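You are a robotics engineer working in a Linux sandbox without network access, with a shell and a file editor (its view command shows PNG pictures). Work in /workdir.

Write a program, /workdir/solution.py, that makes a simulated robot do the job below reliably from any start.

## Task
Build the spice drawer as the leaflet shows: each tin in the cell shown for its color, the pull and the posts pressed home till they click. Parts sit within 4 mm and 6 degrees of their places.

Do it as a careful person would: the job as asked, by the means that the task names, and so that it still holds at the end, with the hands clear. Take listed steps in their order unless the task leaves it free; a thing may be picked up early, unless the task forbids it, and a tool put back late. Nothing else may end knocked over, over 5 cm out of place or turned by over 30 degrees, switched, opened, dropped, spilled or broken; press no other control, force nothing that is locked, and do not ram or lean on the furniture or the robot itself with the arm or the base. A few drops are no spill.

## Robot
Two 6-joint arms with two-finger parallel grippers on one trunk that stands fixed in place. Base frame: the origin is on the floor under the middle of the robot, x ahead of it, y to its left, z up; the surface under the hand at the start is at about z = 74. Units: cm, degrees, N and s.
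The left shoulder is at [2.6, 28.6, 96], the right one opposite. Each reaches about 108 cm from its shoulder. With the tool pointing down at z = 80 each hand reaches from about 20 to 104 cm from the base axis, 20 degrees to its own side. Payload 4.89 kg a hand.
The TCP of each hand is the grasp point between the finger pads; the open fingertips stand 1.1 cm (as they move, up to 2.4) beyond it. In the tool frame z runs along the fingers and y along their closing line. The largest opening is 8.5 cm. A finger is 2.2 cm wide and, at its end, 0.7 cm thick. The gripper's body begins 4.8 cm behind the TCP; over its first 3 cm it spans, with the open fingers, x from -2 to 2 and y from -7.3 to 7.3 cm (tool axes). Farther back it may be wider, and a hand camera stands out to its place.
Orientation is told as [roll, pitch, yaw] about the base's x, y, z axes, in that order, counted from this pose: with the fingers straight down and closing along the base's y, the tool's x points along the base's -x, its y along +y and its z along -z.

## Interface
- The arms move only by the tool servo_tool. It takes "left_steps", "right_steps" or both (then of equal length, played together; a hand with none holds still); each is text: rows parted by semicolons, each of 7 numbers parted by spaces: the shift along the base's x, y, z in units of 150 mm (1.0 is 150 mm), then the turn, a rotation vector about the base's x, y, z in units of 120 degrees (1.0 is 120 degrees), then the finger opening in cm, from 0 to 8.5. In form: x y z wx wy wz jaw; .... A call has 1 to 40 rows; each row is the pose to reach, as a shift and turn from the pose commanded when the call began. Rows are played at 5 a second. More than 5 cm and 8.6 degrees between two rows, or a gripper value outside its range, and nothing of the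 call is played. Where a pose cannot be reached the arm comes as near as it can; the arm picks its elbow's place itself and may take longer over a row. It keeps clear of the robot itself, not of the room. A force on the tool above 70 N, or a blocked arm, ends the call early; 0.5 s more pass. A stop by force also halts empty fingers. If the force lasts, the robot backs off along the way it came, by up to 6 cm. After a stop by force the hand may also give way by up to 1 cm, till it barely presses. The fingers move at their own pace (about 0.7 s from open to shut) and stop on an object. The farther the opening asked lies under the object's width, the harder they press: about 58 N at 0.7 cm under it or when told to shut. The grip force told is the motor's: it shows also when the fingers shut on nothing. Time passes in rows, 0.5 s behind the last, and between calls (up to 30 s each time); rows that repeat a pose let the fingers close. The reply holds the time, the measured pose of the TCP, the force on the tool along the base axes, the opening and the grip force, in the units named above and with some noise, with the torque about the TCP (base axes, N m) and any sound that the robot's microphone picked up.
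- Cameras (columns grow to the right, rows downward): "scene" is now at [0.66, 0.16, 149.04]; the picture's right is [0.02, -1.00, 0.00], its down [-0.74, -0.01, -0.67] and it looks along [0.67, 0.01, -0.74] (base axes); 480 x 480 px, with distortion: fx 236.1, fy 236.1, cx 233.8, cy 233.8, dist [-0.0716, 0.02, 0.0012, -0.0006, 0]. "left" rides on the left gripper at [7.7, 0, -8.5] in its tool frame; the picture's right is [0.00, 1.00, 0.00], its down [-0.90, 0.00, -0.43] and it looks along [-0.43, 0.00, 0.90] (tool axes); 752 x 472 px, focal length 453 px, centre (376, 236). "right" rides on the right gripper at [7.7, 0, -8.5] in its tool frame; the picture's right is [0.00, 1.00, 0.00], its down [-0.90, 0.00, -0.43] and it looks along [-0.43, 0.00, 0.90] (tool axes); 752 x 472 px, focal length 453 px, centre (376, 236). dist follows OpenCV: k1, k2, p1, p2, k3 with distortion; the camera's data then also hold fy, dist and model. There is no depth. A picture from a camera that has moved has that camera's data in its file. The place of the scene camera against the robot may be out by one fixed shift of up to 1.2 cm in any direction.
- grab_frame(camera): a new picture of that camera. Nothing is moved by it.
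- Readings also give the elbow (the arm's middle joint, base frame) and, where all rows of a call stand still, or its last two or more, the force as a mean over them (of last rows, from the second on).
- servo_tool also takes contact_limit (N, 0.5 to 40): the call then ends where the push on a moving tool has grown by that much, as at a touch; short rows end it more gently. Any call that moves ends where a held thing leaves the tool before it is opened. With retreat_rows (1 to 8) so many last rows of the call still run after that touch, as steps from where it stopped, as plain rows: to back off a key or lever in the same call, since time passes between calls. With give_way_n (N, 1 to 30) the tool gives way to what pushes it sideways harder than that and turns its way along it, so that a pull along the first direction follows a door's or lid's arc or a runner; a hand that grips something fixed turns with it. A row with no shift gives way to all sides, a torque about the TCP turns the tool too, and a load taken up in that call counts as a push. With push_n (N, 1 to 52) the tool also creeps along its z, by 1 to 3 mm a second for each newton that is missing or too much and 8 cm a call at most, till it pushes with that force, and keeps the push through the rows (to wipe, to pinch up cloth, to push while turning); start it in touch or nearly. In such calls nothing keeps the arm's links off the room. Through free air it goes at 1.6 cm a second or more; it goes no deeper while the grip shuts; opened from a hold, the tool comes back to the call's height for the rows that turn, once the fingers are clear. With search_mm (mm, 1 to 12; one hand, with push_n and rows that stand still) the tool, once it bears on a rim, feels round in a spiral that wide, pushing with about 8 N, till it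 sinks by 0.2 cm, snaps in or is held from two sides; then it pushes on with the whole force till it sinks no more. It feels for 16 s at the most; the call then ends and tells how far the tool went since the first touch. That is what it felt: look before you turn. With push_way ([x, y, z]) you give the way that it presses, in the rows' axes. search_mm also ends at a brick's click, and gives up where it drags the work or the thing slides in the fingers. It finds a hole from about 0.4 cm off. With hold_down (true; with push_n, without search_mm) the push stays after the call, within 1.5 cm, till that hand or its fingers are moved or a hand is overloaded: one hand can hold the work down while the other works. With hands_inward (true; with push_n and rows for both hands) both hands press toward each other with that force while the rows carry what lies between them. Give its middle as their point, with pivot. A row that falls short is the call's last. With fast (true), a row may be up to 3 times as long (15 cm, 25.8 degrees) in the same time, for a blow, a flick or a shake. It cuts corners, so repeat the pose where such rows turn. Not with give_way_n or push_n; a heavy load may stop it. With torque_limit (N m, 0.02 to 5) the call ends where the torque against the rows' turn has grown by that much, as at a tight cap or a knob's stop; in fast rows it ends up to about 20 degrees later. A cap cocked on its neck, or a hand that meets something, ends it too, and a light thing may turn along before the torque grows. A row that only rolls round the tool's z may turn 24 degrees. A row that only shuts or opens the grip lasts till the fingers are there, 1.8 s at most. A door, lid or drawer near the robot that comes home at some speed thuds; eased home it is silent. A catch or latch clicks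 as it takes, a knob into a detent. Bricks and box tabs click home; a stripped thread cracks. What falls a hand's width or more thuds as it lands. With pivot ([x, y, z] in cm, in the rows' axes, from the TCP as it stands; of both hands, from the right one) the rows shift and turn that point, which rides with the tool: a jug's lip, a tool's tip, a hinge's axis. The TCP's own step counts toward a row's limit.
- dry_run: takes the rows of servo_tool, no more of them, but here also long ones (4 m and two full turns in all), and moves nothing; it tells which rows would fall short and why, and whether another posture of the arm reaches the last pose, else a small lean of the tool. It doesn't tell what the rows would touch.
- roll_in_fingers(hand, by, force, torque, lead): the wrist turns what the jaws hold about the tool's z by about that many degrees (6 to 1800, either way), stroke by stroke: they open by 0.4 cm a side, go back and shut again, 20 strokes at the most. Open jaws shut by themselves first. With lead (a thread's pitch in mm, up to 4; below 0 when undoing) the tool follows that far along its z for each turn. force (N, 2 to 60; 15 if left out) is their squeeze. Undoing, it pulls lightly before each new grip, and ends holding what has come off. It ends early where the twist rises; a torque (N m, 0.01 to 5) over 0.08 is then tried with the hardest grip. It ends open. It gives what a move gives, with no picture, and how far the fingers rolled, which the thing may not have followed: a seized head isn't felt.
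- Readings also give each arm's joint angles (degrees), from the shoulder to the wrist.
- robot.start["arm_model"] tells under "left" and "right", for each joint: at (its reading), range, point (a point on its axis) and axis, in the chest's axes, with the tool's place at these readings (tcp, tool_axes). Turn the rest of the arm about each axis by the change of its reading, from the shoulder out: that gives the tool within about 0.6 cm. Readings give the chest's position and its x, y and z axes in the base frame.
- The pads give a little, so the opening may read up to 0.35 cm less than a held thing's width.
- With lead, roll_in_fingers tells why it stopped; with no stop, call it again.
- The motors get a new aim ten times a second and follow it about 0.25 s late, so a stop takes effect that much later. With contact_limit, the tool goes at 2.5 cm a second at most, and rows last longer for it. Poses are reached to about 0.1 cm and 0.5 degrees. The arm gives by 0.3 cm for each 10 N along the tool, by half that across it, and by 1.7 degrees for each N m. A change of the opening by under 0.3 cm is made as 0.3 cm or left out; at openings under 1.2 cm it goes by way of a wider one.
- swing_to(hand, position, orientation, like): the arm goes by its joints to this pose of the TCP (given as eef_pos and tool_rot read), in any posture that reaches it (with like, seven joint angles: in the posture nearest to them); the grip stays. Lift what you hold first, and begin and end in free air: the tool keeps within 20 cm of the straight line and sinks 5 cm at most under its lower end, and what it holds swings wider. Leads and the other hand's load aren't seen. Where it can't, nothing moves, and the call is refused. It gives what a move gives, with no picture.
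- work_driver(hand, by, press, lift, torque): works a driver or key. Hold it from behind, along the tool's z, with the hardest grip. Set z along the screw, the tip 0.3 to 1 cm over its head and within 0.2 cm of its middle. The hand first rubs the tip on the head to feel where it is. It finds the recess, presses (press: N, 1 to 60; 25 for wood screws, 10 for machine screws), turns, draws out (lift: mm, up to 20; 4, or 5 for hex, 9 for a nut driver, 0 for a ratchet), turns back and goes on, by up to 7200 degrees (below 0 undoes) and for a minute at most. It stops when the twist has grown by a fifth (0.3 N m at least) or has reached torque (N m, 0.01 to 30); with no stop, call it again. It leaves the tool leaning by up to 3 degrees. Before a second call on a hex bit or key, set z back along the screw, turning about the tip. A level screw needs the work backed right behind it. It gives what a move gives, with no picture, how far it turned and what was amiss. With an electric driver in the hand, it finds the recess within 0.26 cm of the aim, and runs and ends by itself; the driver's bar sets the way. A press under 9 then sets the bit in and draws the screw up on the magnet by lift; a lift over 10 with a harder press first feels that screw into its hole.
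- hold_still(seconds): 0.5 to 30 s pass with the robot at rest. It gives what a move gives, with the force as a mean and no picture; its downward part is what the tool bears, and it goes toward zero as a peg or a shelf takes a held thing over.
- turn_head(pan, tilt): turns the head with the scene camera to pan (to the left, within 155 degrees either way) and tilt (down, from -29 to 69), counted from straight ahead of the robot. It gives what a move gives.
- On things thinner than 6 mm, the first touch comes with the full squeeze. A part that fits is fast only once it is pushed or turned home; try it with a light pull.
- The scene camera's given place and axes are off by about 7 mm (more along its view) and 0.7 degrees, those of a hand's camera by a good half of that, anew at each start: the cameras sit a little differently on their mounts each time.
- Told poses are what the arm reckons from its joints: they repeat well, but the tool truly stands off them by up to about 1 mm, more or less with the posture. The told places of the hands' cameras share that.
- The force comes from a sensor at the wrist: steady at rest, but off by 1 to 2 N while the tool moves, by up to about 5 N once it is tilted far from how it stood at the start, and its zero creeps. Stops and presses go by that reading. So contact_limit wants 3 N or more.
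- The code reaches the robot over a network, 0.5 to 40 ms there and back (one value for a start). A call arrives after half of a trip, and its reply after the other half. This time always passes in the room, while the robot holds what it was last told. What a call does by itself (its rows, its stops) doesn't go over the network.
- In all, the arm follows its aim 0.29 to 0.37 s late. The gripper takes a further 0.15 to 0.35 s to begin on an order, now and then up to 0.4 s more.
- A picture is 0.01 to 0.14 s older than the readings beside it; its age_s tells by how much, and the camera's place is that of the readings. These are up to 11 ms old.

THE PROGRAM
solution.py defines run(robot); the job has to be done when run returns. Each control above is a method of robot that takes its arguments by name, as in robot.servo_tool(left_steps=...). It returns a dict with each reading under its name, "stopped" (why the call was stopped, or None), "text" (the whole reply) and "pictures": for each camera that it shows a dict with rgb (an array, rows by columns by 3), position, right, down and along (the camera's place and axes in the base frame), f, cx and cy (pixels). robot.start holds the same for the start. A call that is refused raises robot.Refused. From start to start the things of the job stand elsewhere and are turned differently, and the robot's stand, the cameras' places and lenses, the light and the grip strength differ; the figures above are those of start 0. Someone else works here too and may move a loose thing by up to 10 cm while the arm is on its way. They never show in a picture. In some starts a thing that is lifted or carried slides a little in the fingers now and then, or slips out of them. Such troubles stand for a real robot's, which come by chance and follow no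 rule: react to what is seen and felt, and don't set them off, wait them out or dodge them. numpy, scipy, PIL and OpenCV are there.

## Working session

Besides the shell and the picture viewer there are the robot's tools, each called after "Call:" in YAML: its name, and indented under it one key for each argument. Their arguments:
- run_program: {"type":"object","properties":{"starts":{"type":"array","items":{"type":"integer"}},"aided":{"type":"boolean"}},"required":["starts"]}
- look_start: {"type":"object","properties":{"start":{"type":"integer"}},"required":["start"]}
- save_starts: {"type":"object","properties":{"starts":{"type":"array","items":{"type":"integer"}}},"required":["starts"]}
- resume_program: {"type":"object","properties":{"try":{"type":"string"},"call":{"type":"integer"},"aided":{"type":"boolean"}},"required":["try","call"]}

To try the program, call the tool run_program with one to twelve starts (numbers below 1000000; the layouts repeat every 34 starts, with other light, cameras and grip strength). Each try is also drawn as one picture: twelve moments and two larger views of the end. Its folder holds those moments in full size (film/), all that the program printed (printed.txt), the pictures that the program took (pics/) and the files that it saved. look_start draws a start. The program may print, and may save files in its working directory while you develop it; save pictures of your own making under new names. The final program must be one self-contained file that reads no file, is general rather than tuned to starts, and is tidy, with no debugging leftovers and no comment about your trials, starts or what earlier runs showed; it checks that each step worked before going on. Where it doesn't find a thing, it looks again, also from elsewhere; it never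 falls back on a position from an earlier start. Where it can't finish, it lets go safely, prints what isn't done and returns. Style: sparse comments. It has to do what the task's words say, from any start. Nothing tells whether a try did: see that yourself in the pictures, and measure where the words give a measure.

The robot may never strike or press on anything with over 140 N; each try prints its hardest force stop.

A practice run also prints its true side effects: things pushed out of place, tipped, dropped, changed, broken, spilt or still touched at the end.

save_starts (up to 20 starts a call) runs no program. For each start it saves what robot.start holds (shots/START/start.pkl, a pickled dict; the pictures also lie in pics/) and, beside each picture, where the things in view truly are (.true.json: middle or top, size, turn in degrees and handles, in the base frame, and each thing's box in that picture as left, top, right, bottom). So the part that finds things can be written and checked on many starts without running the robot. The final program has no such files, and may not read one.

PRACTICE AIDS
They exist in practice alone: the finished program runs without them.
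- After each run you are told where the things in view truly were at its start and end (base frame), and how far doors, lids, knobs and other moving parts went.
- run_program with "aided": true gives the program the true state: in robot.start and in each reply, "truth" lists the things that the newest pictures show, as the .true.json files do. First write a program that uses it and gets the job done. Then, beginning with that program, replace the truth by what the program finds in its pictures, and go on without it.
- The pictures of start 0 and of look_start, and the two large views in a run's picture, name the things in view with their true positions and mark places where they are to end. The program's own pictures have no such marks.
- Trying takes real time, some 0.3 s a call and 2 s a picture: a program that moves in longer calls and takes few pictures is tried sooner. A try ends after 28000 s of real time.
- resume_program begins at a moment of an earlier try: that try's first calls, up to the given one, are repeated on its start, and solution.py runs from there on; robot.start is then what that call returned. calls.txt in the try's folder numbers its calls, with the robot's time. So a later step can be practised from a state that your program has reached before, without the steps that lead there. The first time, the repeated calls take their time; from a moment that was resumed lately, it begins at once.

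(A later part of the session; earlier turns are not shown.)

View /workdir/tmp/v.png

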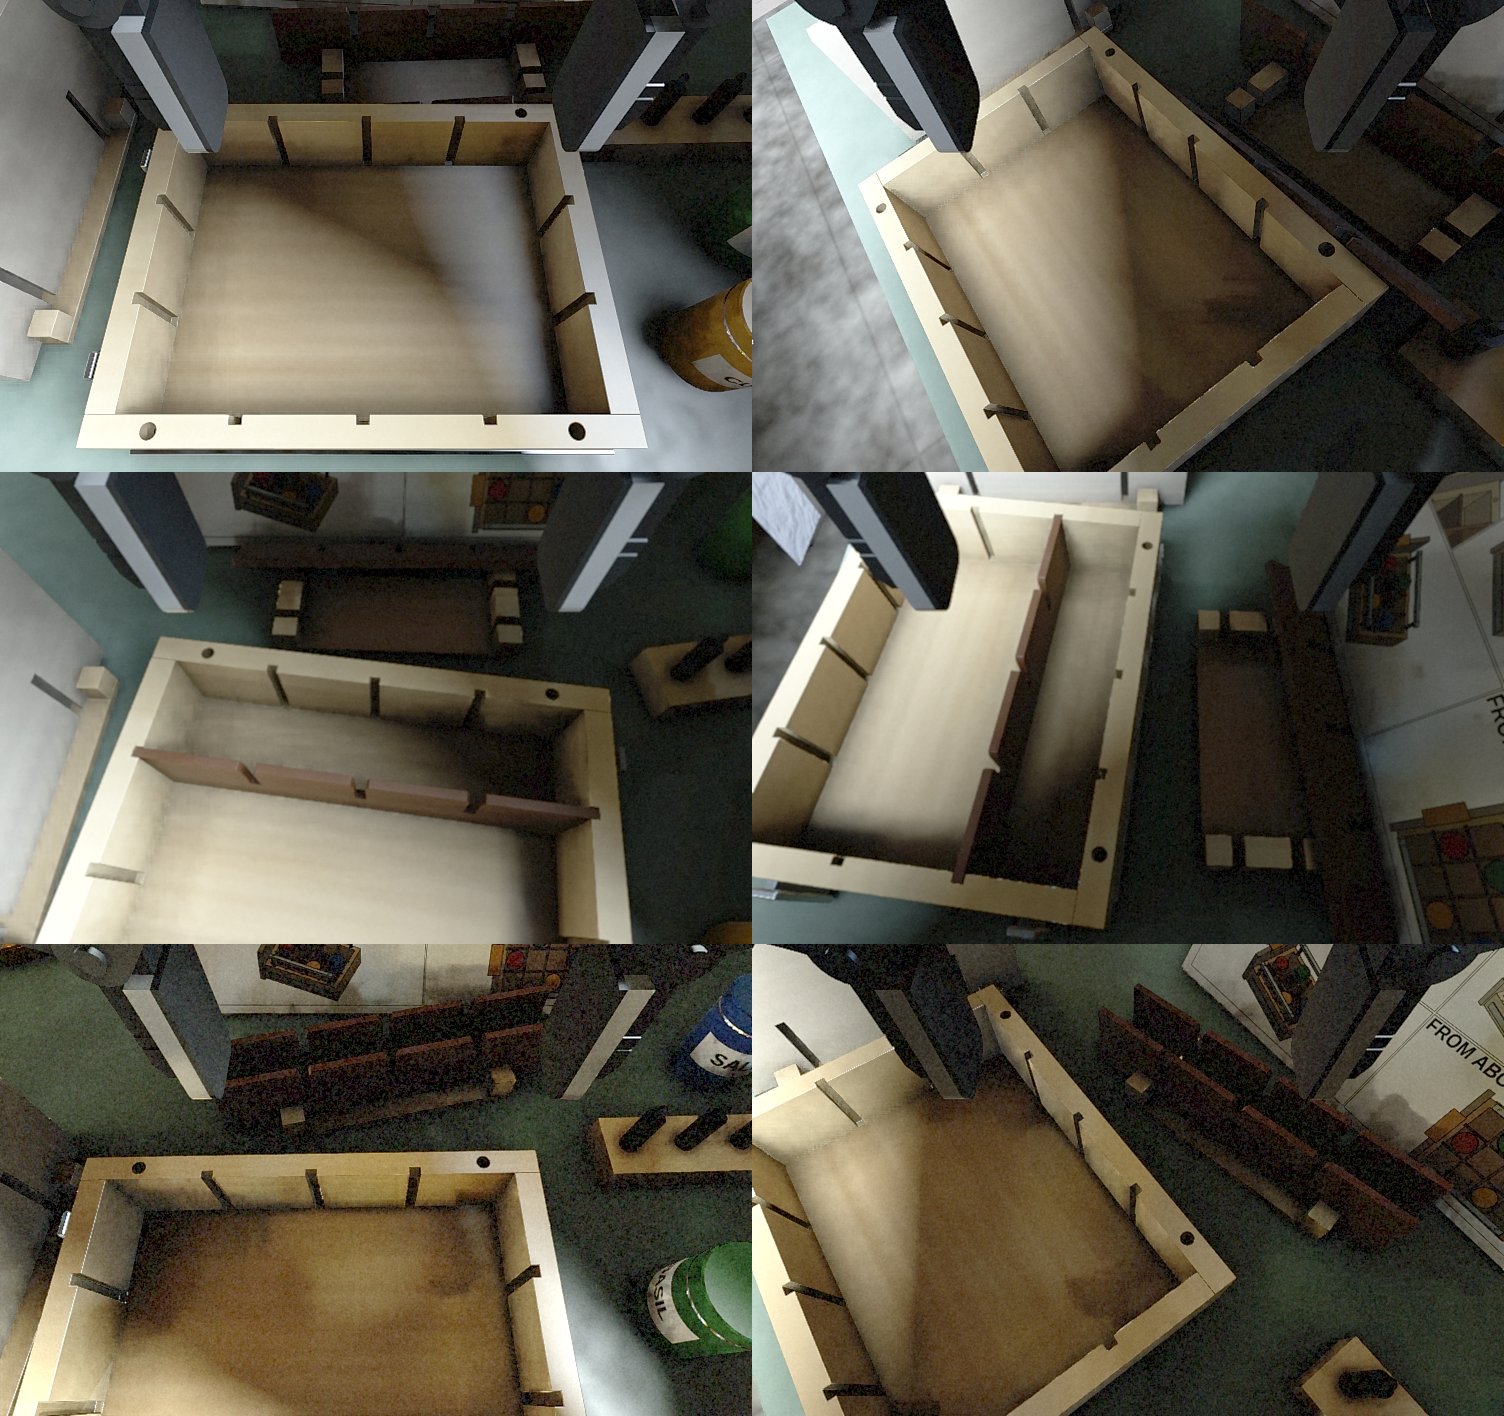

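```bash
cd /workdir; ls; wc -l src/*.py; cat build.sh; ls runs 2>/dev/null | tail -30
```

```text
build.sh
dev
pics
runs
shots
solution.py
src
start0
tmp
tools_montage.py
   140 src/10_geom.py
   149 src/20_parts.py
   394 src/30_vision.py
   123 src/35_hunt.py
   190 src/40_arm.py
   156 src/50_plan.py
   304 src/60_bench.py
   536 src/70_job.py
  1992 total
#!/bin/bash
# usage: build.sh extra-files...
cd /workdir
for f in src/*.py "$@"; do cat $f; echo; echo; done | python3 -c "import sys;print(sys.stdin.read().rstrip())" > solution.py
020_start34
020_start36
020_start37
020_start38
020_start40
020_start41
020_start43
020_start44
020_start46
020_start47
020_start49
020_start50
021_start41
021_start46
021_start52
021_start53
021_start54
021_start56
021_start58
021_start59
021_start61
021_start62
021_start64
021_start66
022_start59
022_start66
022_start69
022_start73
022_start76
022_start79
```

```bash
cd /workdir; cat src/10_geom.py src/20_parts.py src/30_vision.py
```

```text
"""Builds the spice drawer: dividers, front, pull, tins, posts and rails, in the leaflet's order.

Units are cm, degrees and N. Poses are 4 x 4 matrices in the base frame. A part's frame lies in the
middle of its top face, with x along its length.
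"""
import contextlib
import copy
import itertools
from functools import lru_cache

import cv2
import numpy as np
from scipy.optimize import linear_sum_assignment
from scipy.spatial.distance import cdist
from scipy.spatial.transform import Rotation

TABLE_Z = 74.0
DOWN = np.diag([-1.0, 1.0, -1.0, 1.0])


class Trouble(Exception):
    """A step did not work."""


def pose(p=(0, 0, 0), yaw=0.0, pitch=0.0, roll=0.0):
    a, b, c = np.radians([yaw, pitch, roll])
    ca, sa, cb, sb, cc, sc = np.cos(a), np.sin(a), np.cos(b), np.sin(b), np.cos(c), np.sin(c)
    return np.array([[ca * cb, ca * sb * sc - sa * cc, ca * sb * cc + sa * sc, p[0]],
                     [sa * cb, sa * sb * sc + ca * cc, sa * sb * cc - ca * sc, p[1]],
                     [-sb, cb * sc, cb * cc, p[2]],
                     [0, 0, 0, 1.0]])


def angles(T):
    """Yaw, pitch and roll of a pose."""
    return np.degrees([np.arctan2(T[1, 0], T[0, 0]), np.arcsin(np.clip(-T[2, 0], -1, 1)),
                       np.arctan2(T[2, 1], T[2, 2])])


def tool(p, yaw=0.0, pitch=0.0, roll=0.0):
    return pose(p, yaw, pitch, roll) @ DOWN


def inv(T):
    out = np.eye(4)
    out[:3, :3] = T[:3, :3].T
    out[:3, 3] = -T[:3, 3] @ T[:3, :3]
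    return out


def apply(T, points):
    return np.asarray(points) @ T[:3, :3].T + T[:3, 3]


def shifted(T, by):
    out = T.copy()
    out[:3, 3] += by
    return out


def raised(T, height):
    return shifted(T, (0, 0, height))


def backed(T, by):
    """A tool pose moved as nearly upward as the plane of the pads allows."""
    way = np.array([0, 0, 1]) - T[2, 1] * T[:3, 1]
    return shifted(T, by * way / np.linalg.norm(way))


def twist(v):
    """The pose for a shift v[:3] and a rotation vector v[3:6]."""
    out = np.eye(4)
    out[:3, :3] = cv2.Rodrigues(np.radians(np.asarray(v[3:6], float)))[0]
    out[:3, 3] = v[:3]
    return out


def untwist(T):
    return np.r_[T[:3, 3], np.degrees(cv2.Rodrigues(T[:3, :3])[0][:, 0])]


def blend(A, B, k):
    return B if k == 1 else A @ twist(k * untwist(inv(A) @ B))


def gap(A, B):
    """Distance and angle between two poses."""
    cosine = (np.sum(A[:3, :3] * B[:3, :3]) - 1) / 2
    return np.linalg.norm(A[:3, 3] - B[:3, 3]), np.degrees(np.arccos(np.clip(cosine, -1, 1)))


def wrap(angle, period=360.0):
    return (angle + period / 2) % period - period / 2


def block(x, y, z):
    """A solid from its three ranges: middle, half sizes and whether it is round."""
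    ranges = np.sort(np.array([x, y, z], float))
    return np.r_[ranges.mean(1), np.ptp(ranges, axis=1) / 2, 0]


def rod(radius, z, at=(0, 0)):
    return np.r_[at, np.mean(z), radius, radius, abs(z[1] - z[0]) / 2, 1]


class Solids:
    """Blocks and upright rods, each set with its own pose."""

    def __init__(self, placed):
        rows = np.array([s for _, solids in placed for s in solids]).reshape(-1, 7)
        self.frames = np.array([F for T, solids in placed for F in [inv(T)] * len(solids)]).reshape(-1, 4, 4)
        self.frames[:, :3, 3] -= rows[:, :3]
        self.half, self.round = rows[:, 3:6], rows[:, 6] > 0

    def local(self, points):
        return points @ self.frames[:, :3, :3].transpose(0, 2, 1) + self.frames[:, None, :3, 3]

    def distance(self, points):
        q = np.abs(self.local(points))
        q[self.round, :, 0] = np.hypot(q[self.round, :, 0], q[self.round, :, 1])
        q[self.round, :, 1] = 0
        q -= self.half[:, None]
        x, y, z = q[..., 0], q[..., 1], q[..., 2]
        outside = np.sqrt(np.maximum(x, 0) ** 2 + np.maximum(y, 0) ** 2 + np.maximum(z, 0) ** 2)
        return (outside + np.minimum(np.maximum(np.maximum(x, y), z), 0)).min(0, initial=np.inf)

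    def hides(self, eye, points, shrink=0.03):
        """Which of the points can't be seen from the eye."""
        origin = self.local(eye[None])
        ray = self.local(points) - origin
        ray[np.abs(ray) < 1e-9] = 1e-9
        half = self.half[:, None] - shrink
        ends = np.stack([(-half - origin) / ray, (half - origin) / ray])
        enter, leave = ends.min(0), ends.max(0)
        o, r = origin[self.round, :, :2], ray[self.round, :, :2]
        a, b, c = (r * r).sum(2), (o * r).sum(2), (o * o).sum(2) - half[self.round, :, 0] ** 2
        root = np.sqrt(np.maximum(b * b - a * c, 0))
        enter[self.round, :, 0], leave[self.round, :, 0] = (-b - root) / a, (-b + root) / a
        return (np.maximum(enter.max(2), 0) < np.minimum(leave.min(2), 1)).any(0)
# ---------------------------------------------------------------- shapes of the parts

def loop(points):
    return list(zip(points, points[1:] + points[:1]))


def rectangle(x, y, z=0.0):
    return loop([(x[0], y[0], z), (x[1], y[0], z), (x[1], y[1], z), (x[0], y[1], z)])


def ring(radius, z=0.0, at=(0, 0)):
    n = int(8 + 6 * radius)
    turns, radius = np.arange(n) * 2 * np.pi / n, radius / np.cos(np.pi / n) ** 0.75
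    return loop([(at[0] + radius * np.cos(a), at[1] + radius * np.sin(a), z) for a in turns])


def plate(outline, half, swap=False):
    """The edges of an outline (x, z) drawn out along y, or along x with swap."""
    faces = [[(s * half, u, z) if swap else (u, s * half, z) for u, z in outline] for s in (1, -1)]
    return loop(faces[0]) + loop(faces[1]) + list(zip(*faces))


def notches(places, z, depth):
    way = np.sign(depth)
    cut = [(0.55, 0), (0.35, 0.4 * way), (0.35, depth)]
    return [(x + s * u, z + v) for x in places for s in (-1, 1) for u, v in cut[::-s]]


class Shape:
    """Solids to keep clear of and edges to look for; top is the top's height over the table at the start."""

    def __init__(self, name, top, solids, edges, colour, period=180):
        self.name, self.top, self.solids, self.colour, self.period = name, top, solids, colour, period
        pieces = []
        for a, b in np.array(edges, float):
            steps = np.linspace(a, b, int(np.linalg.norm(b - a) / 0.9) + 2)
            pieces += zip(steps, steps[1:])
        self.edges = np.array(pieces)
        rows = np.array(solids)
        self.low, self.high = (rows[:, :3] - rows[:, 3:6]).min(0), (rows[:, :3] + rows[:, 3:6]).max(0)
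        self.bounds = block(*zip(self.low, self.high)) if period else rod(self.high[0], (self.low[2], 0))
        self.middle, size = (self.low + self.high) / 2, self.high - self.low
        self.reverse = pose(yaw=180) if period == 360 else pose((0, 0, self.low[2]), roll=180)
        self.lever = np.hypot(np.roll(size, 1), np.roll(size, 2)) / 2

    def standing(self, T):
        return pose((*T[:2, 3], TABLE_Z + self.top), angles(T)[0])

    def outline(self, eye):
        """The edges with the sides of the rods, as seen from a point in the part's frame."""
        out = [self.edges]
        for x, y, z, radius, _, half, is_rod in self.solids:
            away = np.hypot(eye[0] - x, eye[1] - y)
            if is_rod and away > 1.2 * radius:
                for a in np.arctan2(eye[1] - y, eye[0] - x) + np.array([1, -1]) * np.arccos(radius / away):
                    steps = np.linspace((0, 0, -half), (0, 0, half), int(2 * half / 0.6) + 2)
                    steps += (x + radius * np.cos(a), y + radius * np.sin(a), z)
                    out.append(np.stack([steps[:-1], steps[1:]], 1))
        return np.concatenate(out)


COLUMNS, ROWS = (-6.6, 0.0, 6.6), (-3.3, 3.3)
HOLES = [(x, y) for y in (-10.4, 10.4) for x in (-11.0, 11.0)]


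def box_shape():
    def wall(half, across, places):
        slots = [(p + s * 0.34, across + d) for p in places for s, d in ((-1, 0), (-1, 0.5), (1, 0.5), (1, 0))]
        return [(-half, across)] + slots

    side, end = wall(12.9, 9.6, COLUMNS), wall(9.6, 12.9, ROWS)
    inner = side + [(v, -u) for u, v in end]
    inner += [(-x, -y) for x, y in inner]
    edges = rectangle((-14.5, 14.5), (-11.2, 11.2)) + loop([(x, y, 0) for x, y in inner])
    edges += [((x, y, 0), (x, y, -3.5)) for x, y in inner if (abs(x) == 12.9) != (abs(y) == 9.6)]
    solids = [block((-14.5, 14.5), (-11.5, 11.5), (-6.2, -5.4))]
    for s in (1, -1):
        solids += [block((-14.5, 14.5), (9.6 * s, 11.2 * s), (-6.2, 0)), block((12.9 * s, 14.5 * s), (-11.2, 11.2), (-6.2, 0)),
                   block((-15.5, -15.0), (6.2 * s, 7.8 * s), (-4.9, -0.9))]
        edges += rectangle((-15.5, -15.0), (6.2 * s, 7.8 * s), -0.9)
    for hole in HOLES:
        edges += ring(0.43, 0, hole)
    return Shape("box", 6.2, solids, edges, "wood", 360)


def divider_shape(name, half, colour, above=(), below=()):
    outline = ([(-half, -5.0), (-half, 0)] + notches(above, 0, -2.7) + [(half, 0), (half, -5.0), (half - 0.2, -5.4)]
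               + notches(below, -5.4, 2.7)[::-1] + [(0.2 - half, -5.4)])
    solids = []
    for places, z in ((above, (-2.7, 0)), (below, (-5.4, -2.7))):
        ends = [-half] + [x + s * 0.45 for x in places for s in (-1, 1)] + [half]
        solids += [block(ends[k:k + 2], (-0.3, 0.3), z) for k in range(0, len(ends), 2)]
    return Shape(name, 6.0, solids + [block((-half, half), (-0.3, 0.3), (-2.8, -2.6))], plate(outline, 0.3), colour)


def front_shape():
    outline = [(-12.5, -12), (-12.5, 0), (-4.6, 0), (-4.6, -0.3), (4.6, -0.3), (4.6, 0), (12.5, 0), (12.5, -12)]
    slots = [((x + u, 0.9, -11.5), (x + u, 0.9, -6.6)) for x in (-7, 7) for u in (-0.375, 0.375)]
    solids = [block((-12.5, 12.5), (-0.9, 0.9), (-12, -0.3))]
    solids += [block((4.6 * s, 12.5 * s), (-0.9, 0.9), (-0.5, 0)) for s in (1, -1)]
    return Shape("front", 12.6, solids, plate(outline, 0.9) + slots, "white", 360)


def pull_shape():
    legs = [(-1.9, -1.65, -1.0), (-0.51, -0.26, -1.85), (1.65, 1.9, -1.85)]
    outline = [p for a, b, z in legs for p in ((a, -0.25), (a, z), (b, z), (b, -0.25))][1:-1] + [(1.9, 0), (-1.9, 0)]
    solids = [block((-4.5, 4.5), (-1.9, 1.9), (-0.25, 0))] + [block((-4.5, 4.5), (a, b), (z, 0)) for a, b, z in legs]
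    return Shape("pull", 1.85, solids, plate(outline, 4.5, swap=True), "gold", 360)


TABLE = Shape("table", 0, [block((-35, 35), (-60, 60), (-4, 0))], rectangle((-35, 35), (-60, 60)), None)
BOX, FRONT, PULL = box_shape(), front_shape(), pull_shape()
LONG = divider_shape("long divider", 13.35, "walnut", above=COLUMNS)
SHORT = divider_shape("short divider", 10.05, "cherry", below=ROWS)
TINS = {colour: Shape(colour + " tin", 7.8, [rod(2.8, (-7.8, 0))], ring(2.8) + ring(2.8, -1.2) + ring(2.55, -7.8), colour, 0)
        for colour in ("blue", "yellow", "green", "red")}
POST = Shape("post", 7.2, [rod(0.3, (-1.2, 0)), rod(0.7, (-4.8, -1.2)), rod(0.39, (-6.0, -4.8))],
             ring(0.18) + ring(0.7, -1.2) + ring(0.7, -4.8), "black", 0)
POST_RACK = Shape("post rack", 2.4, [block((-8, 8), (-2.4, 2.4), (-2.4, 0))], rectangle((-8, 8), (-2.4, 2.4)), "wood")
RAIL = Shape("rail", 2.6, [block((-12.5, 12.5), (-0.7, 0.7), (-1, 0))],
             plate([(-12.5, -1), (-12.5, 0), (12.5, 0), (12.5, -1)], 0.7) + ring(0.35, 0, (11, 0)) + ring(0.35, 0, (-11, 0)),
             "metal")


def rest_shape(shape, x, y, height):
    """The rest that a part stands in, in the part's frame: a thin base with a comb across each end."""
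    floor = -shape.top
    return [block((-x, x), (-y, y), (floor, floor + 0.6))] + [block((s * (x - 1.9), s * x), (-y, y), (floor, floor + height))
                                                              for s in (1, -1)]


RESTS = {LONG: rest_shape(LONG, 9.7, 2.2, 2.4), SHORT: rest_shape(SHORT, 7.5, 2.2, 2.4),
         FRONT: rest_shape(FRONT, 10, 2.9, 2.6), RAIL: rest_shape(RAIL, 7.7, 2.0, 2.0)}


def on_sheet(u, v):
    """A point of the leaflet, which leans back by 30 degrees, from the middle of its lower edge."""
    return v * 0.5, -u, v * 0.866


def sheet_shape(*outlines):
    edges = [edge for points in outlines for edge in loop([on_sheet(*p) for p in points])]
    return Shape("leaflet", 0.5, [block((5, 6), (0, 1), (0, 1))], edges, "white")


PLAN_OUTLINE = [(14.5, 1.45), (14.5, 7.7), (6.5, 7.7), (6.5, 8.0), (6.05, 8.0), (6.05, 5.8), (5.6, 5.8), (5.6, 3.35),
                (6.05, 3.35), (6.05, 1.15), (6.5, 1.15), (6.5, 1.45)]
PLAN, LEAFLET = sheet_shape(PLAN_OUTLINE), sheet_shape(PLAN_OUTLINE, [(-21.07, 0), (21.07, 0), (21.07, 29.7), (-21.07, 29.7)])
CELLS = [(x, y) for x in (-9.9, -3.3, 3.3, 9.9) for y in (-6.6, 0.0, 6.6)]
# ---------------------------------------------------------------- cameras

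MOUNT = pose((7.69, 0, -8.47), 90, 0, -25.5)


def camera_pose(picture):
    u, _, v = np.linalg.svd(np.array([picture["right"], picture["down"], picture["along"]]).T)
    T = pose(picture["position"])
    T[:3, :3] = u @ v
    return T


def find_table(picture):
    """The pose of the green table top in a picture of the scene camera."""
    log = np.log(cv2.GaussianBlur(picture["rgb"].astype(np.float32), (0, 0), 1.0) + 6)
    green = log[..., 1] - 0.8 * log[..., 0] - 0.2 * log[..., 2]
    green = np.clip(green - np.median(green), -0.02, 0.12)
    grid = np.stack(np.broadcast_arrays(np.arange(20.0, 150)[:, None], np.arange(-110.0, 110), TABLE_Z), -1)
    k1, k2, p1, p2, k3 = picture["dist"]
    best = (-np.inf, None)
    for yaw in range(-80, 81):
        seen = apply(inv(camera_pose(picture)) @ pose(yaw=yaw), grid)
        x, y = np.moveaxis(seen[..., :2] / np.maximum(seen[..., 2:], 1), -1, 0)
        r2 = x * x + y * y
        gain = 1 + k1 * r2 + k2 * r2 ** 2 + k3 * r2 ** 3
        u = (x * gain + 2 * p1 * x * y + p2 * (r2 + 2 * x * x)) * picture["f"] + picture["cx"] - 0.5
        v = (y * gain + p1 * (r2 + 2 * y * y) + 2 * p2 * x * y) * picture["fy"] + picture["cy"] - 0.5
        flat = cv2.remap(green, u.astype(np.float32), v.astype(np.float32), cv2.INTER_LINEAR)
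        inner, top, outer = (cv2.boxFilter(flat, -1, (121 + d, 71 + d), normalize=False, borderType=cv2.BORDER_CONSTANT)
                             for d in (-12, 0, 12))
        score = 4.25 * top - 2 * inner - 2 * outer
        if score.max() > best[0]:
            best = score.max(), pose(yaw=yaw) @ pose(grid[np.unravel_index(score.argmax(), score.shape)])
    return best[1]


class Camera:
    """A hand's camera: the bias of its told pose against the tool's, and a correction (shift, turn, focal length in %)."""

    def __init__(self, start, name):
        model = start["arm_model"][name]
        hand = pose(np.add(start["chest position"], model["tcp"]))
        hand[:3, :3] = Rotation.from_matrix(np.transpose(model["tool_axes"])).as_matrix()
        self.name, self.error, self.tone = name, np.zeros(7), None
        told, eye = camera_pose(start["pictures"][name]), hand @ MOUNT
        self.bias_turn, self.bias_shift = eye[:3, :3] @ told[:3, :3].T, eye[:3, 3] - told[:3, 3]

    def hand(self, picture):
        eye = shifted(camera_pose(picture), self.bias_shift)
        eye[:3, :3] = self.bias_turn @ eye[:3, :3]
        return eye @ inv(MOUNT)


def finger_blocks(jaw):
    tip, half = fingertip(jaw), jaw / 2
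< truncated lines 345-420 >
...e(-self.span - 1, self.span + 1.1, 0.5)[:, None]
            pixels = spots[:, :, None] + normal[:, None, None] * across
            colours = view.at(np.clip(pixels, 0, view.size - 1)).mean(1)
            self.slope = np.linalg.norm(colours[:, 4:] - colours[:, :-4], axis=2)
            sharp = np.maximum(self.slope - cv2.blur(self.slope, (17, 1)), 0)
            self.strength = sharp ** 2 / (sharp ** 2 + (1.5 + 0.03 * colours[:, 2:-2].mean(2)) ** 2)

    def peaks(self, within):
        """The offset of the nearest strong edge, and how much it counts."""
        slope = self.slope
        top = (slope[:, 1:-1] >= slope[:, :-2]) & (slope[:, 1:-1] > slope[:, 2:])
        worth = top * self.strength[:, 1:-1] * slope[:, 1:-1] ** 0.5 * np.exp(-(self.offsets[1:-1] / within) ** 2)
        rows, k = np.arange(len(slope)), worth.argmax(1) + 1
        a, b, c = slope[rows, k - 1], slope[rows, k], slope[rows, k + 1]
        offset = self.offsets[k] + 0.25 * np.clip((a - c) / np.minimum(a - 2 * b + c, -1e-6), -1, 1)
        return offset, self.strength[rows, k] * top[rows, k - 1] * (np.abs(offset) < 2 * within)

    def match(self):
        offset, weight = self.peaks(1.2)
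        return weight * np.exp(-(offset / 1.2) ** 2)


def best_shift(sets, reach, start):
    """The change of pose within reach that lays the most edges on contrast, by a beam search.

    The edges were taken with the change start already made.
    """
    span = max(e.span for e in sets)
    strength = np.concatenate([np.pad(e.strength, ((0, 0), (2 * (span - e.span) + 1,) * 2)) for e in sets])
    moves = np.concatenate([e.moves for e in sets])
    scaled = moves * reach
    weights = np.sum(scaled @ np.linalg.inv(scaled.T @ scaled + 10 * np.eye(6)) * scaled, axis=1)
    weights = np.clip(weights / max(weights.mean(), 1e-9), 0.5, 5)
    thin = slice(None, None, len(moves) // 500 + 1)
    strength, moves, weights = strength[thin], moves[thin], weights[thin]
    gain, half, cells = (weights @ moves ** 4 / weights.sum()) ** 0.25, reach.copy(), np.zeros((1, 6))
    while True:
        k = np.argmax(half * gain)
        done = half[k] * gain[k] < 0.5
        if not done:
            half[k] /= 2
            cells = np.r_[cells - half[k] * np.eye(6)[k], cells + half[k] * np.eye(6)[k]]
        if done or len(cells) > 2000:
            width = 2 * int(1.2 * np.linalg.norm(half * gain)) + 1
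            wide = cv2.blur(cv2.dilate(strength, np.ones((1, width), np.uint8)), (width, 1))
            wide[:, [0, -1]] = 0
            index = np.clip(2 * ((cells - start) @ moves.T + span) + 1.5, 0, wide.shape[1] - 1).astype(int)
            score = wide[np.arange(len(moves)), index] @ weights
            score *= 1 - 0.04 * np.sum((cells / np.maximum(reach, 1e-6)) ** 2, axis=1)
            cells = cells[np.argsort(-score)[:1000]]
        if done:
            return cells[0]


def solve(moves, offsets, weights, mean, spread, scale):
    """Robust least squares with a prior; gives the step and its covariance."""
    step, prior = np.zeros(len(mean)), 1 / np.maximum(spread, 1e-6) ** 2
    for width in (3 * scale, 2 * scale, scale, scale):
        w = weights / (1 + ((offsets - moves @ step) / width) ** 2) / 0.6 ** 2
        covariance = np.linalg.inv((moves.T * w) @ moves + np.diag(prior))
        step = covariance @ ((moves.T * w) @ offsets + prior * mean)
    return step, covariance


class Fit:
    """A shape's pose in some views, searched within reach (shifts and turns in its own frame) of a guess."""

    def __init__(self, shape, guess, views, reach, around=(), spread=None):
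        reach = np.array(reach, float)
        spread = reach if spread is None else np.array(spread, float)
        self.pose, self.quality, self.seen, self.doubt = guess, 0.0, 0, spread
        self.match, total = np.zeros(0), np.zeros(6)
        for _ in range(2):
            sets = [Edges(v, shape, guess @ twist(total), around, reach + np.abs(total)) for v in views]
            views = [v for v, e in zip(views, sets) if len(e.points)]
            if sum(len(e.points) for e in sets) < 6:
                return
            total = best_shift(sets, reach, total)
        for within in (2.5, 1.8, 1.4, 0):
            self.pose = guess @ twist(total)
            sets = [Edges(v, shape, self.pose, around) for v in views]
            if within:
                offsets, weights = np.concatenate([e.peaks(within) for e in sets], axis=1)
                step, covariance = solve(np.concatenate([e.moves for e in sets]), offsets, weights, -total, spread, within / 3)
                total = total + step
        self.match = np.concatenate([e.match() for e in sets])
        self.seen, self.quality = len(self.match), self.match.sum() / max(len(self.match), 1)
        self.doubt = np.sqrt(np.diag(covariance))


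def calibrate(camera, box, views, around):
    """Corrects the camera from views of the box out of several directions; gives the box's pose and the views used."""
    spread = np.array([3, 3, 0.012, 0.03, 0.03, 5, 0.4, 0.4, 0.8, 0.5, 0.5, 0.5, 0.6])
    level = box
    for reach in ((2.0, 2.0, 2.4, 0.8, 0.8, 3), (0.6, 0.6, 0.4, 0.2, 0.2, 1)):
        fits = [(v, Fit(BOX, box, [v], reach, around)) for v in views]
        found = [(v, Edges(v, BOX, f.pose, around)) for v, f in fits if f.seen > 100 and f.quality > 0.55]
        for _ in range(3 if found else 0):
            rows = []
            for view, edges in found:
                off = edges.pixels - view.project(apply(box, edges.points))
                for axis in np.eye(2):
                    moves = pixel_moves(view, box, edges.points, np.tile(axis, (len(off), 1)))
                    rows.append(np.c_[moves, off @ axis, np.full(len(off), 0.1)])
            rows = np.concatenate(rows)
            mean = -np.r_[untwist(inv(level) @ box), camera.error]
            step = solve(rows[:, :13], rows[:, 13], rows[:, 14], mean, spread, 2.0)[0]
            box, camera.error = box @ twist(step), camera.error + step[6:]
    return BOX.standing(box), [v for v, _ in found]


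# ---------------------------------------------------------------- finding things

# Mean and spread of log(R / G), log(B / G) and log(G), counted from the table's colour.
COLOURS = {"red": ((1.4, 0.0, -0.4), (0.4, 0.16, 0.8)), "yellow": ((0.48, -1.12, 0.65), (0.13, 0.3, 0.6)),
           "blue": ((-0.34, 0.68, 0.0), (0.18, 0.24, 0.8)), "green": ((-0.35, -0.55, 0.1), (0.16, 0.22, 0.8)),
           "metal": ((0.23, 0.08, 1.0), (0.09, 0.09, 0.7)), "black": ((0.17, 0.18, -1.7), (0.25, 0.25, 0.6)),
           "wood": ((0.34, -0.17, 0.75), (0.12, 0.12, 0.6)), "walnut": ((0.63, -0.22, -0.55), (0.15, 0.15, 0.7)),
           "cherry": ((0.57, -0.4, 0.0), (0.13, 0.15, 0.65)), "white": ((0.21, 0.06, 0.75), (0.08, 0.09, 0.6)),
           "gold": ((0.56, -1.2, -0.15), (0.14, 0.28, 0.7))}


def tones(rgb):
    log = np.log(rgb + 4)
    return np.stack([log[..., 0] - log[..., 1], log[..., 2] - log[..., 1], log[..., 1]], -1)


def table_tone(view, table):
    spots = apply(table, [(x, y, 0) for x in range(-33, 34, 2) for y in range(-58, 59, 2)])
    found = tones(view.at(view.project(spots[view.shows(spots)])[:, None])[:, 0])
    return np.median(found[found[:, 0] <= np.quantile(found[:, 0], 0.45)], axis=0)


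def likeness(view, colour, rgb):
    """How much these pixels of a view look like the colour, with the table's green as the measure of the light."""
    mean, spread = np.array(COLOURS[colour], np.float32)
    return np.exp(-0.25 * np.sum(((tones(rgb) - view.tone - mean) / spread) ** 2, axis=-1))


@lru_cache(maxsize=None)
def top_face(shape):
    """Points on a shape's top face and just beside it."""
    solids = Solids([(np.eye(4), shape.solids)])
    xs, ys = (np.linspace(-h - 0.9, h + 0.9, 2 * int(h / 0.3) + 7) for h in shape.high[:2])
    points = np.array([(x, y, -0.1 if shape is not FRONT else -0.35) for x in xs for y in ys])
    away = solids.distance(points)
    pick = np.random.default_rng(0).permutation
    return pick(points[away < -0.04])[:40], pick(points[(away > 0.55) & (away < 0.95)])[:50]


def scan(shape, views, area, half, count):
    """The likeliest poses of an upright shape within a rectangle, by the edges and the colour of its top."""
    cell, bins = 0.3, 12
    pad = int(np.linalg.norm(shape.high[:2]) / cell) + 8
    xs, ys = (np.arange(-pad - int(h / cell), pad + int(h / cell) + 1) * cell for h in half)
    plane = raised(area, TABLE_Z + shape.top - area[2, 3])
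    grid = apply(plane, np.stack(np.broadcast_arrays(xs[:, None], ys, 0), -1))
    edges, colour = np.zeros((bins, *grid.shape[:2]), np.float32), np.zeros(grid.shape[:2], np.float32)
    hull, weight = np.ones_like(colour), np.full_like(colour, 0.15)
    for view in views:
        pixels = view.project(grid)
        valid = view.at(pixels, view.mask()) > 0.99
        if not valid.any():
            continue
        flat = view.at(pixels, cv2.GaussianBlur(view.image, (0, 0), 1.0))
        like, flat = likeness(view, shape.colour, flat), np.log(flat + 12)
        dx, dy = cv2.Sobel(flat, -1, 0, 1, scale=0.125), cv2.Sobel(flat, -1, 1, 0, scale=0.125)
        xx, xy, yy = (dx * dx).sum(2), (dx * dy).sum(2), (dy * dy).sum(2)
        size = (xx + yy) / (xx + yy + 0.12 ** 2) * valid
        angle = 0.5 * np.arctan2(2 * xy, xx - yy)
        for k in range(bins):
            edges[k] += size * np.cos(angle - k * np.pi / bins) ** 8
        colour += like * valid
        hull = np.where(valid, np.minimum(hull, like), hull)
        weight += valid
    edges = np.array([cv2.GaussianBlur(e / weight, (0, 0), 0.6) for e in edges])
    colour, hull = colour / weight, hull * (weight > 1)
    rim = shape.edges[np.all(shape.edges[..., 2] > -0.35, axis=1) & (np.abs(np.diff(shape.edges[..., 2])[:, 0]) < 0.01)]
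    rim = rim[::len(rim) // 70 + 1]
    along = np.arctan2(*(rim[:, 1] - rim[:, 0]).T[1::-1])
    inside, beside = top_face(shape)

    def total(maps, points, turn):
        index = np.rint(apply(turn, points)[:, :2] / cell).astype(int) + pad
        return sum(m[i:i + len(xs) - 2 * pad, j:j + len(ys) - 2 * pad] for m, (i, j) in zip(maps, index)) / len(points)

    best, yaws = np.full((len(xs) - 2 * pad, len(ys) - 2 * pad), -np.inf, np.float32), 0
    for yaw in np.arange(0, 180 if shape.period else 1, 2.5):
        turn = pose(yaw=yaw)
        facing = np.rint((along + np.radians(yaw + 90)) / np.pi * bins).astype(int) % bins
        score = (1.5 * total((edges[k] for k in facing), rim.mean(1), turn) + total(itertools.repeat(colour), inside, turn)
                 - total(itertools.repeat(hull), beside, turn))
        best, yaws = np.maximum(best, score), np.where(score > best, yaw, yaws)
    i, j = np.nonzero(best == cv2.dilate(best, np.ones((11, 11), np.uint8)))
    order = np.argsort(-best[i, j])[:count]
    return [(plane @ pose((xs[a + pad], ys[b + pad], 0), yaws[a, b]), best[a, b]) for a, b in zip(i[order], j[order])]


def colour_share(colour, points, views, around):
    """How much these points look like the colour. The best view counts for half, since glare may spoil the others."""
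    seen = [(view, points[view.shows(points, around)]) for view in views]
    likes = [likeness(view, colour, view.at(view.project(spots)[:, None])[:, 0]) for view, spots in seen if len(spots)]
    best = max((like.sum() / (len(like) + 3) for like in likes), default=0)
    return (np.concatenate(likes + [np.zeros(3)]).mean() + best) / 2


def which_way(shape, T, views, around):
    """Of a pose and its reverse, the one that the shape's one-sided edges speak for, and how clearly."""
    middles = apply(shape.reverse, shape.edges.mean(1))
    poses, votes = (T, T @ shape.reverse), [0.0, 0.0]
    for (k, turned), view in itertools.product(enumerate(poses), views):
        edges = Edges(view, shape, turned, around)
        votes[k] += np.sum(edges.match()[cdist(edges.points, middles).min(1) > 0.12] - 0.35)
    return poses[np.argmax(votes)], abs(votes[0] - votes[1])


def pull_reversed(view, T):
    """Whether a close view of the pull's end shows its middle leg on the other side."""
    end = 4.5 * np.sign(apply(inv(T), view.eye[:3, 3])[0])
    spots = apply(T, [[(end, y, z) for z in np.linspace(-1.6, -0.8, 9)] for y in (-0.385, 0.385)])
    leg, other = tones(view.at(view.project(spots)).mean(1))[:, 1]
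    note("pull leg", round(other - leg, 2))  #dev
    return other < leg - 0.25


def find(shape, count, views, area, half, others, enough=0.7):
    """Up to count poses of a shape that lie apart from the other things and from each other."""
    around, found = [(t.pose, t.shape.solids) for t in others], []
    for guess, score in scan(shape, views, area, half, 2 * count + 4):
        fit = Fit(shape, guess, views, (0.8, 0.8, 0, 0, 0, 3 * bool(shape.period)), around)
        colour = colour_share(shape.colour, apply(fit.pose, top_face(shape)[0]), views, around)
        if fit.quality > 0.22 and colour > 0.12 and fit.quality + colour > enough:
            found.append((score + 1.5 * fit.quality + colour, fit.pose))
    poses = []
    for _, T in sorted(found, key=lambda f: -f[0]):
        footing = apply(T, top_face(shape)[0] * (1, 1, 0)) * (1, 1, 0) + (0, 0, TABLE_Z + 1.2)
        taken = [(t.pose, [t.shape.bounds]) for t in others]
        taken += [(P, [block((-x, x), (-y - 1, y + 1), (-shape.top, 0))]) for P in poses for x, y, _ in [shape.high]]
        if len(poses) < count and Solids(taken).distance(footing).min() > 0.2:
            poses.append(T)
    return poses


def find_leaflet(views, table, around):
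    guesses = [table @ pose((x, y, LEAFLET.top), yaw) for x in (6, 10, 14, 18) for y in range(-15, 16, 6) for yaw in (-5, 5)]
    fits = [Fit(LEAFLET, T, views, (2.5, 3.5, 0.2, 0, 0, 5), around) for T in guesses]
    best = max(fits, key=lambda f: f.quality * min(f.seen, 100))
    return best.pose if best.quality > 0.4 else None


def read_plan(view, leaflet):
    """The cell of each tin in the leaflet's view from above, or None if that isn't plain."""
    fit = Fit(PLAN, leaflet, [view], (0.6, 0.6, 0.2, 0, 0, 0))
    offsets = list(itertools.product((-1.3, 0, 1.3), repeat=2)) + list(itertools.product((-2.55, 2.55), repeat=2))
    spots = apply(fit.pose, [[on_sheet(10.52 + 0.274 * (x + u), 4.58 + 0.274 * (y + v)) for u, v in offsets] for x, y in CELLS])
    if fit.quality < 0.6 or not view.shows(spots[:, 4]).all():
        return None
    # Each cell's middle is compared with its own corners, since the light on the sheet is uneven.
    colours = view.at(view.project(spots))
    found = tones(colours[:, :9].mean(1)) - tones(colours[:, 9:].mean(1))
    red, blue, light = (found - np.median(found, axis=0)).T
    signs = {"red": red - np.abs(blue) / 2, "green": -red - np.maximum(blue, 0), "blue": blue, "yellow": light + (red - blue) / 2}
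    plan = {colour: CELLS[np.argmax(sign)] for colour, sign in signs.items() if np.ptp(np.sort(sign)[-2:]) > 0.15}
    return plan if len(set(plan.values())) == 4 else None
```

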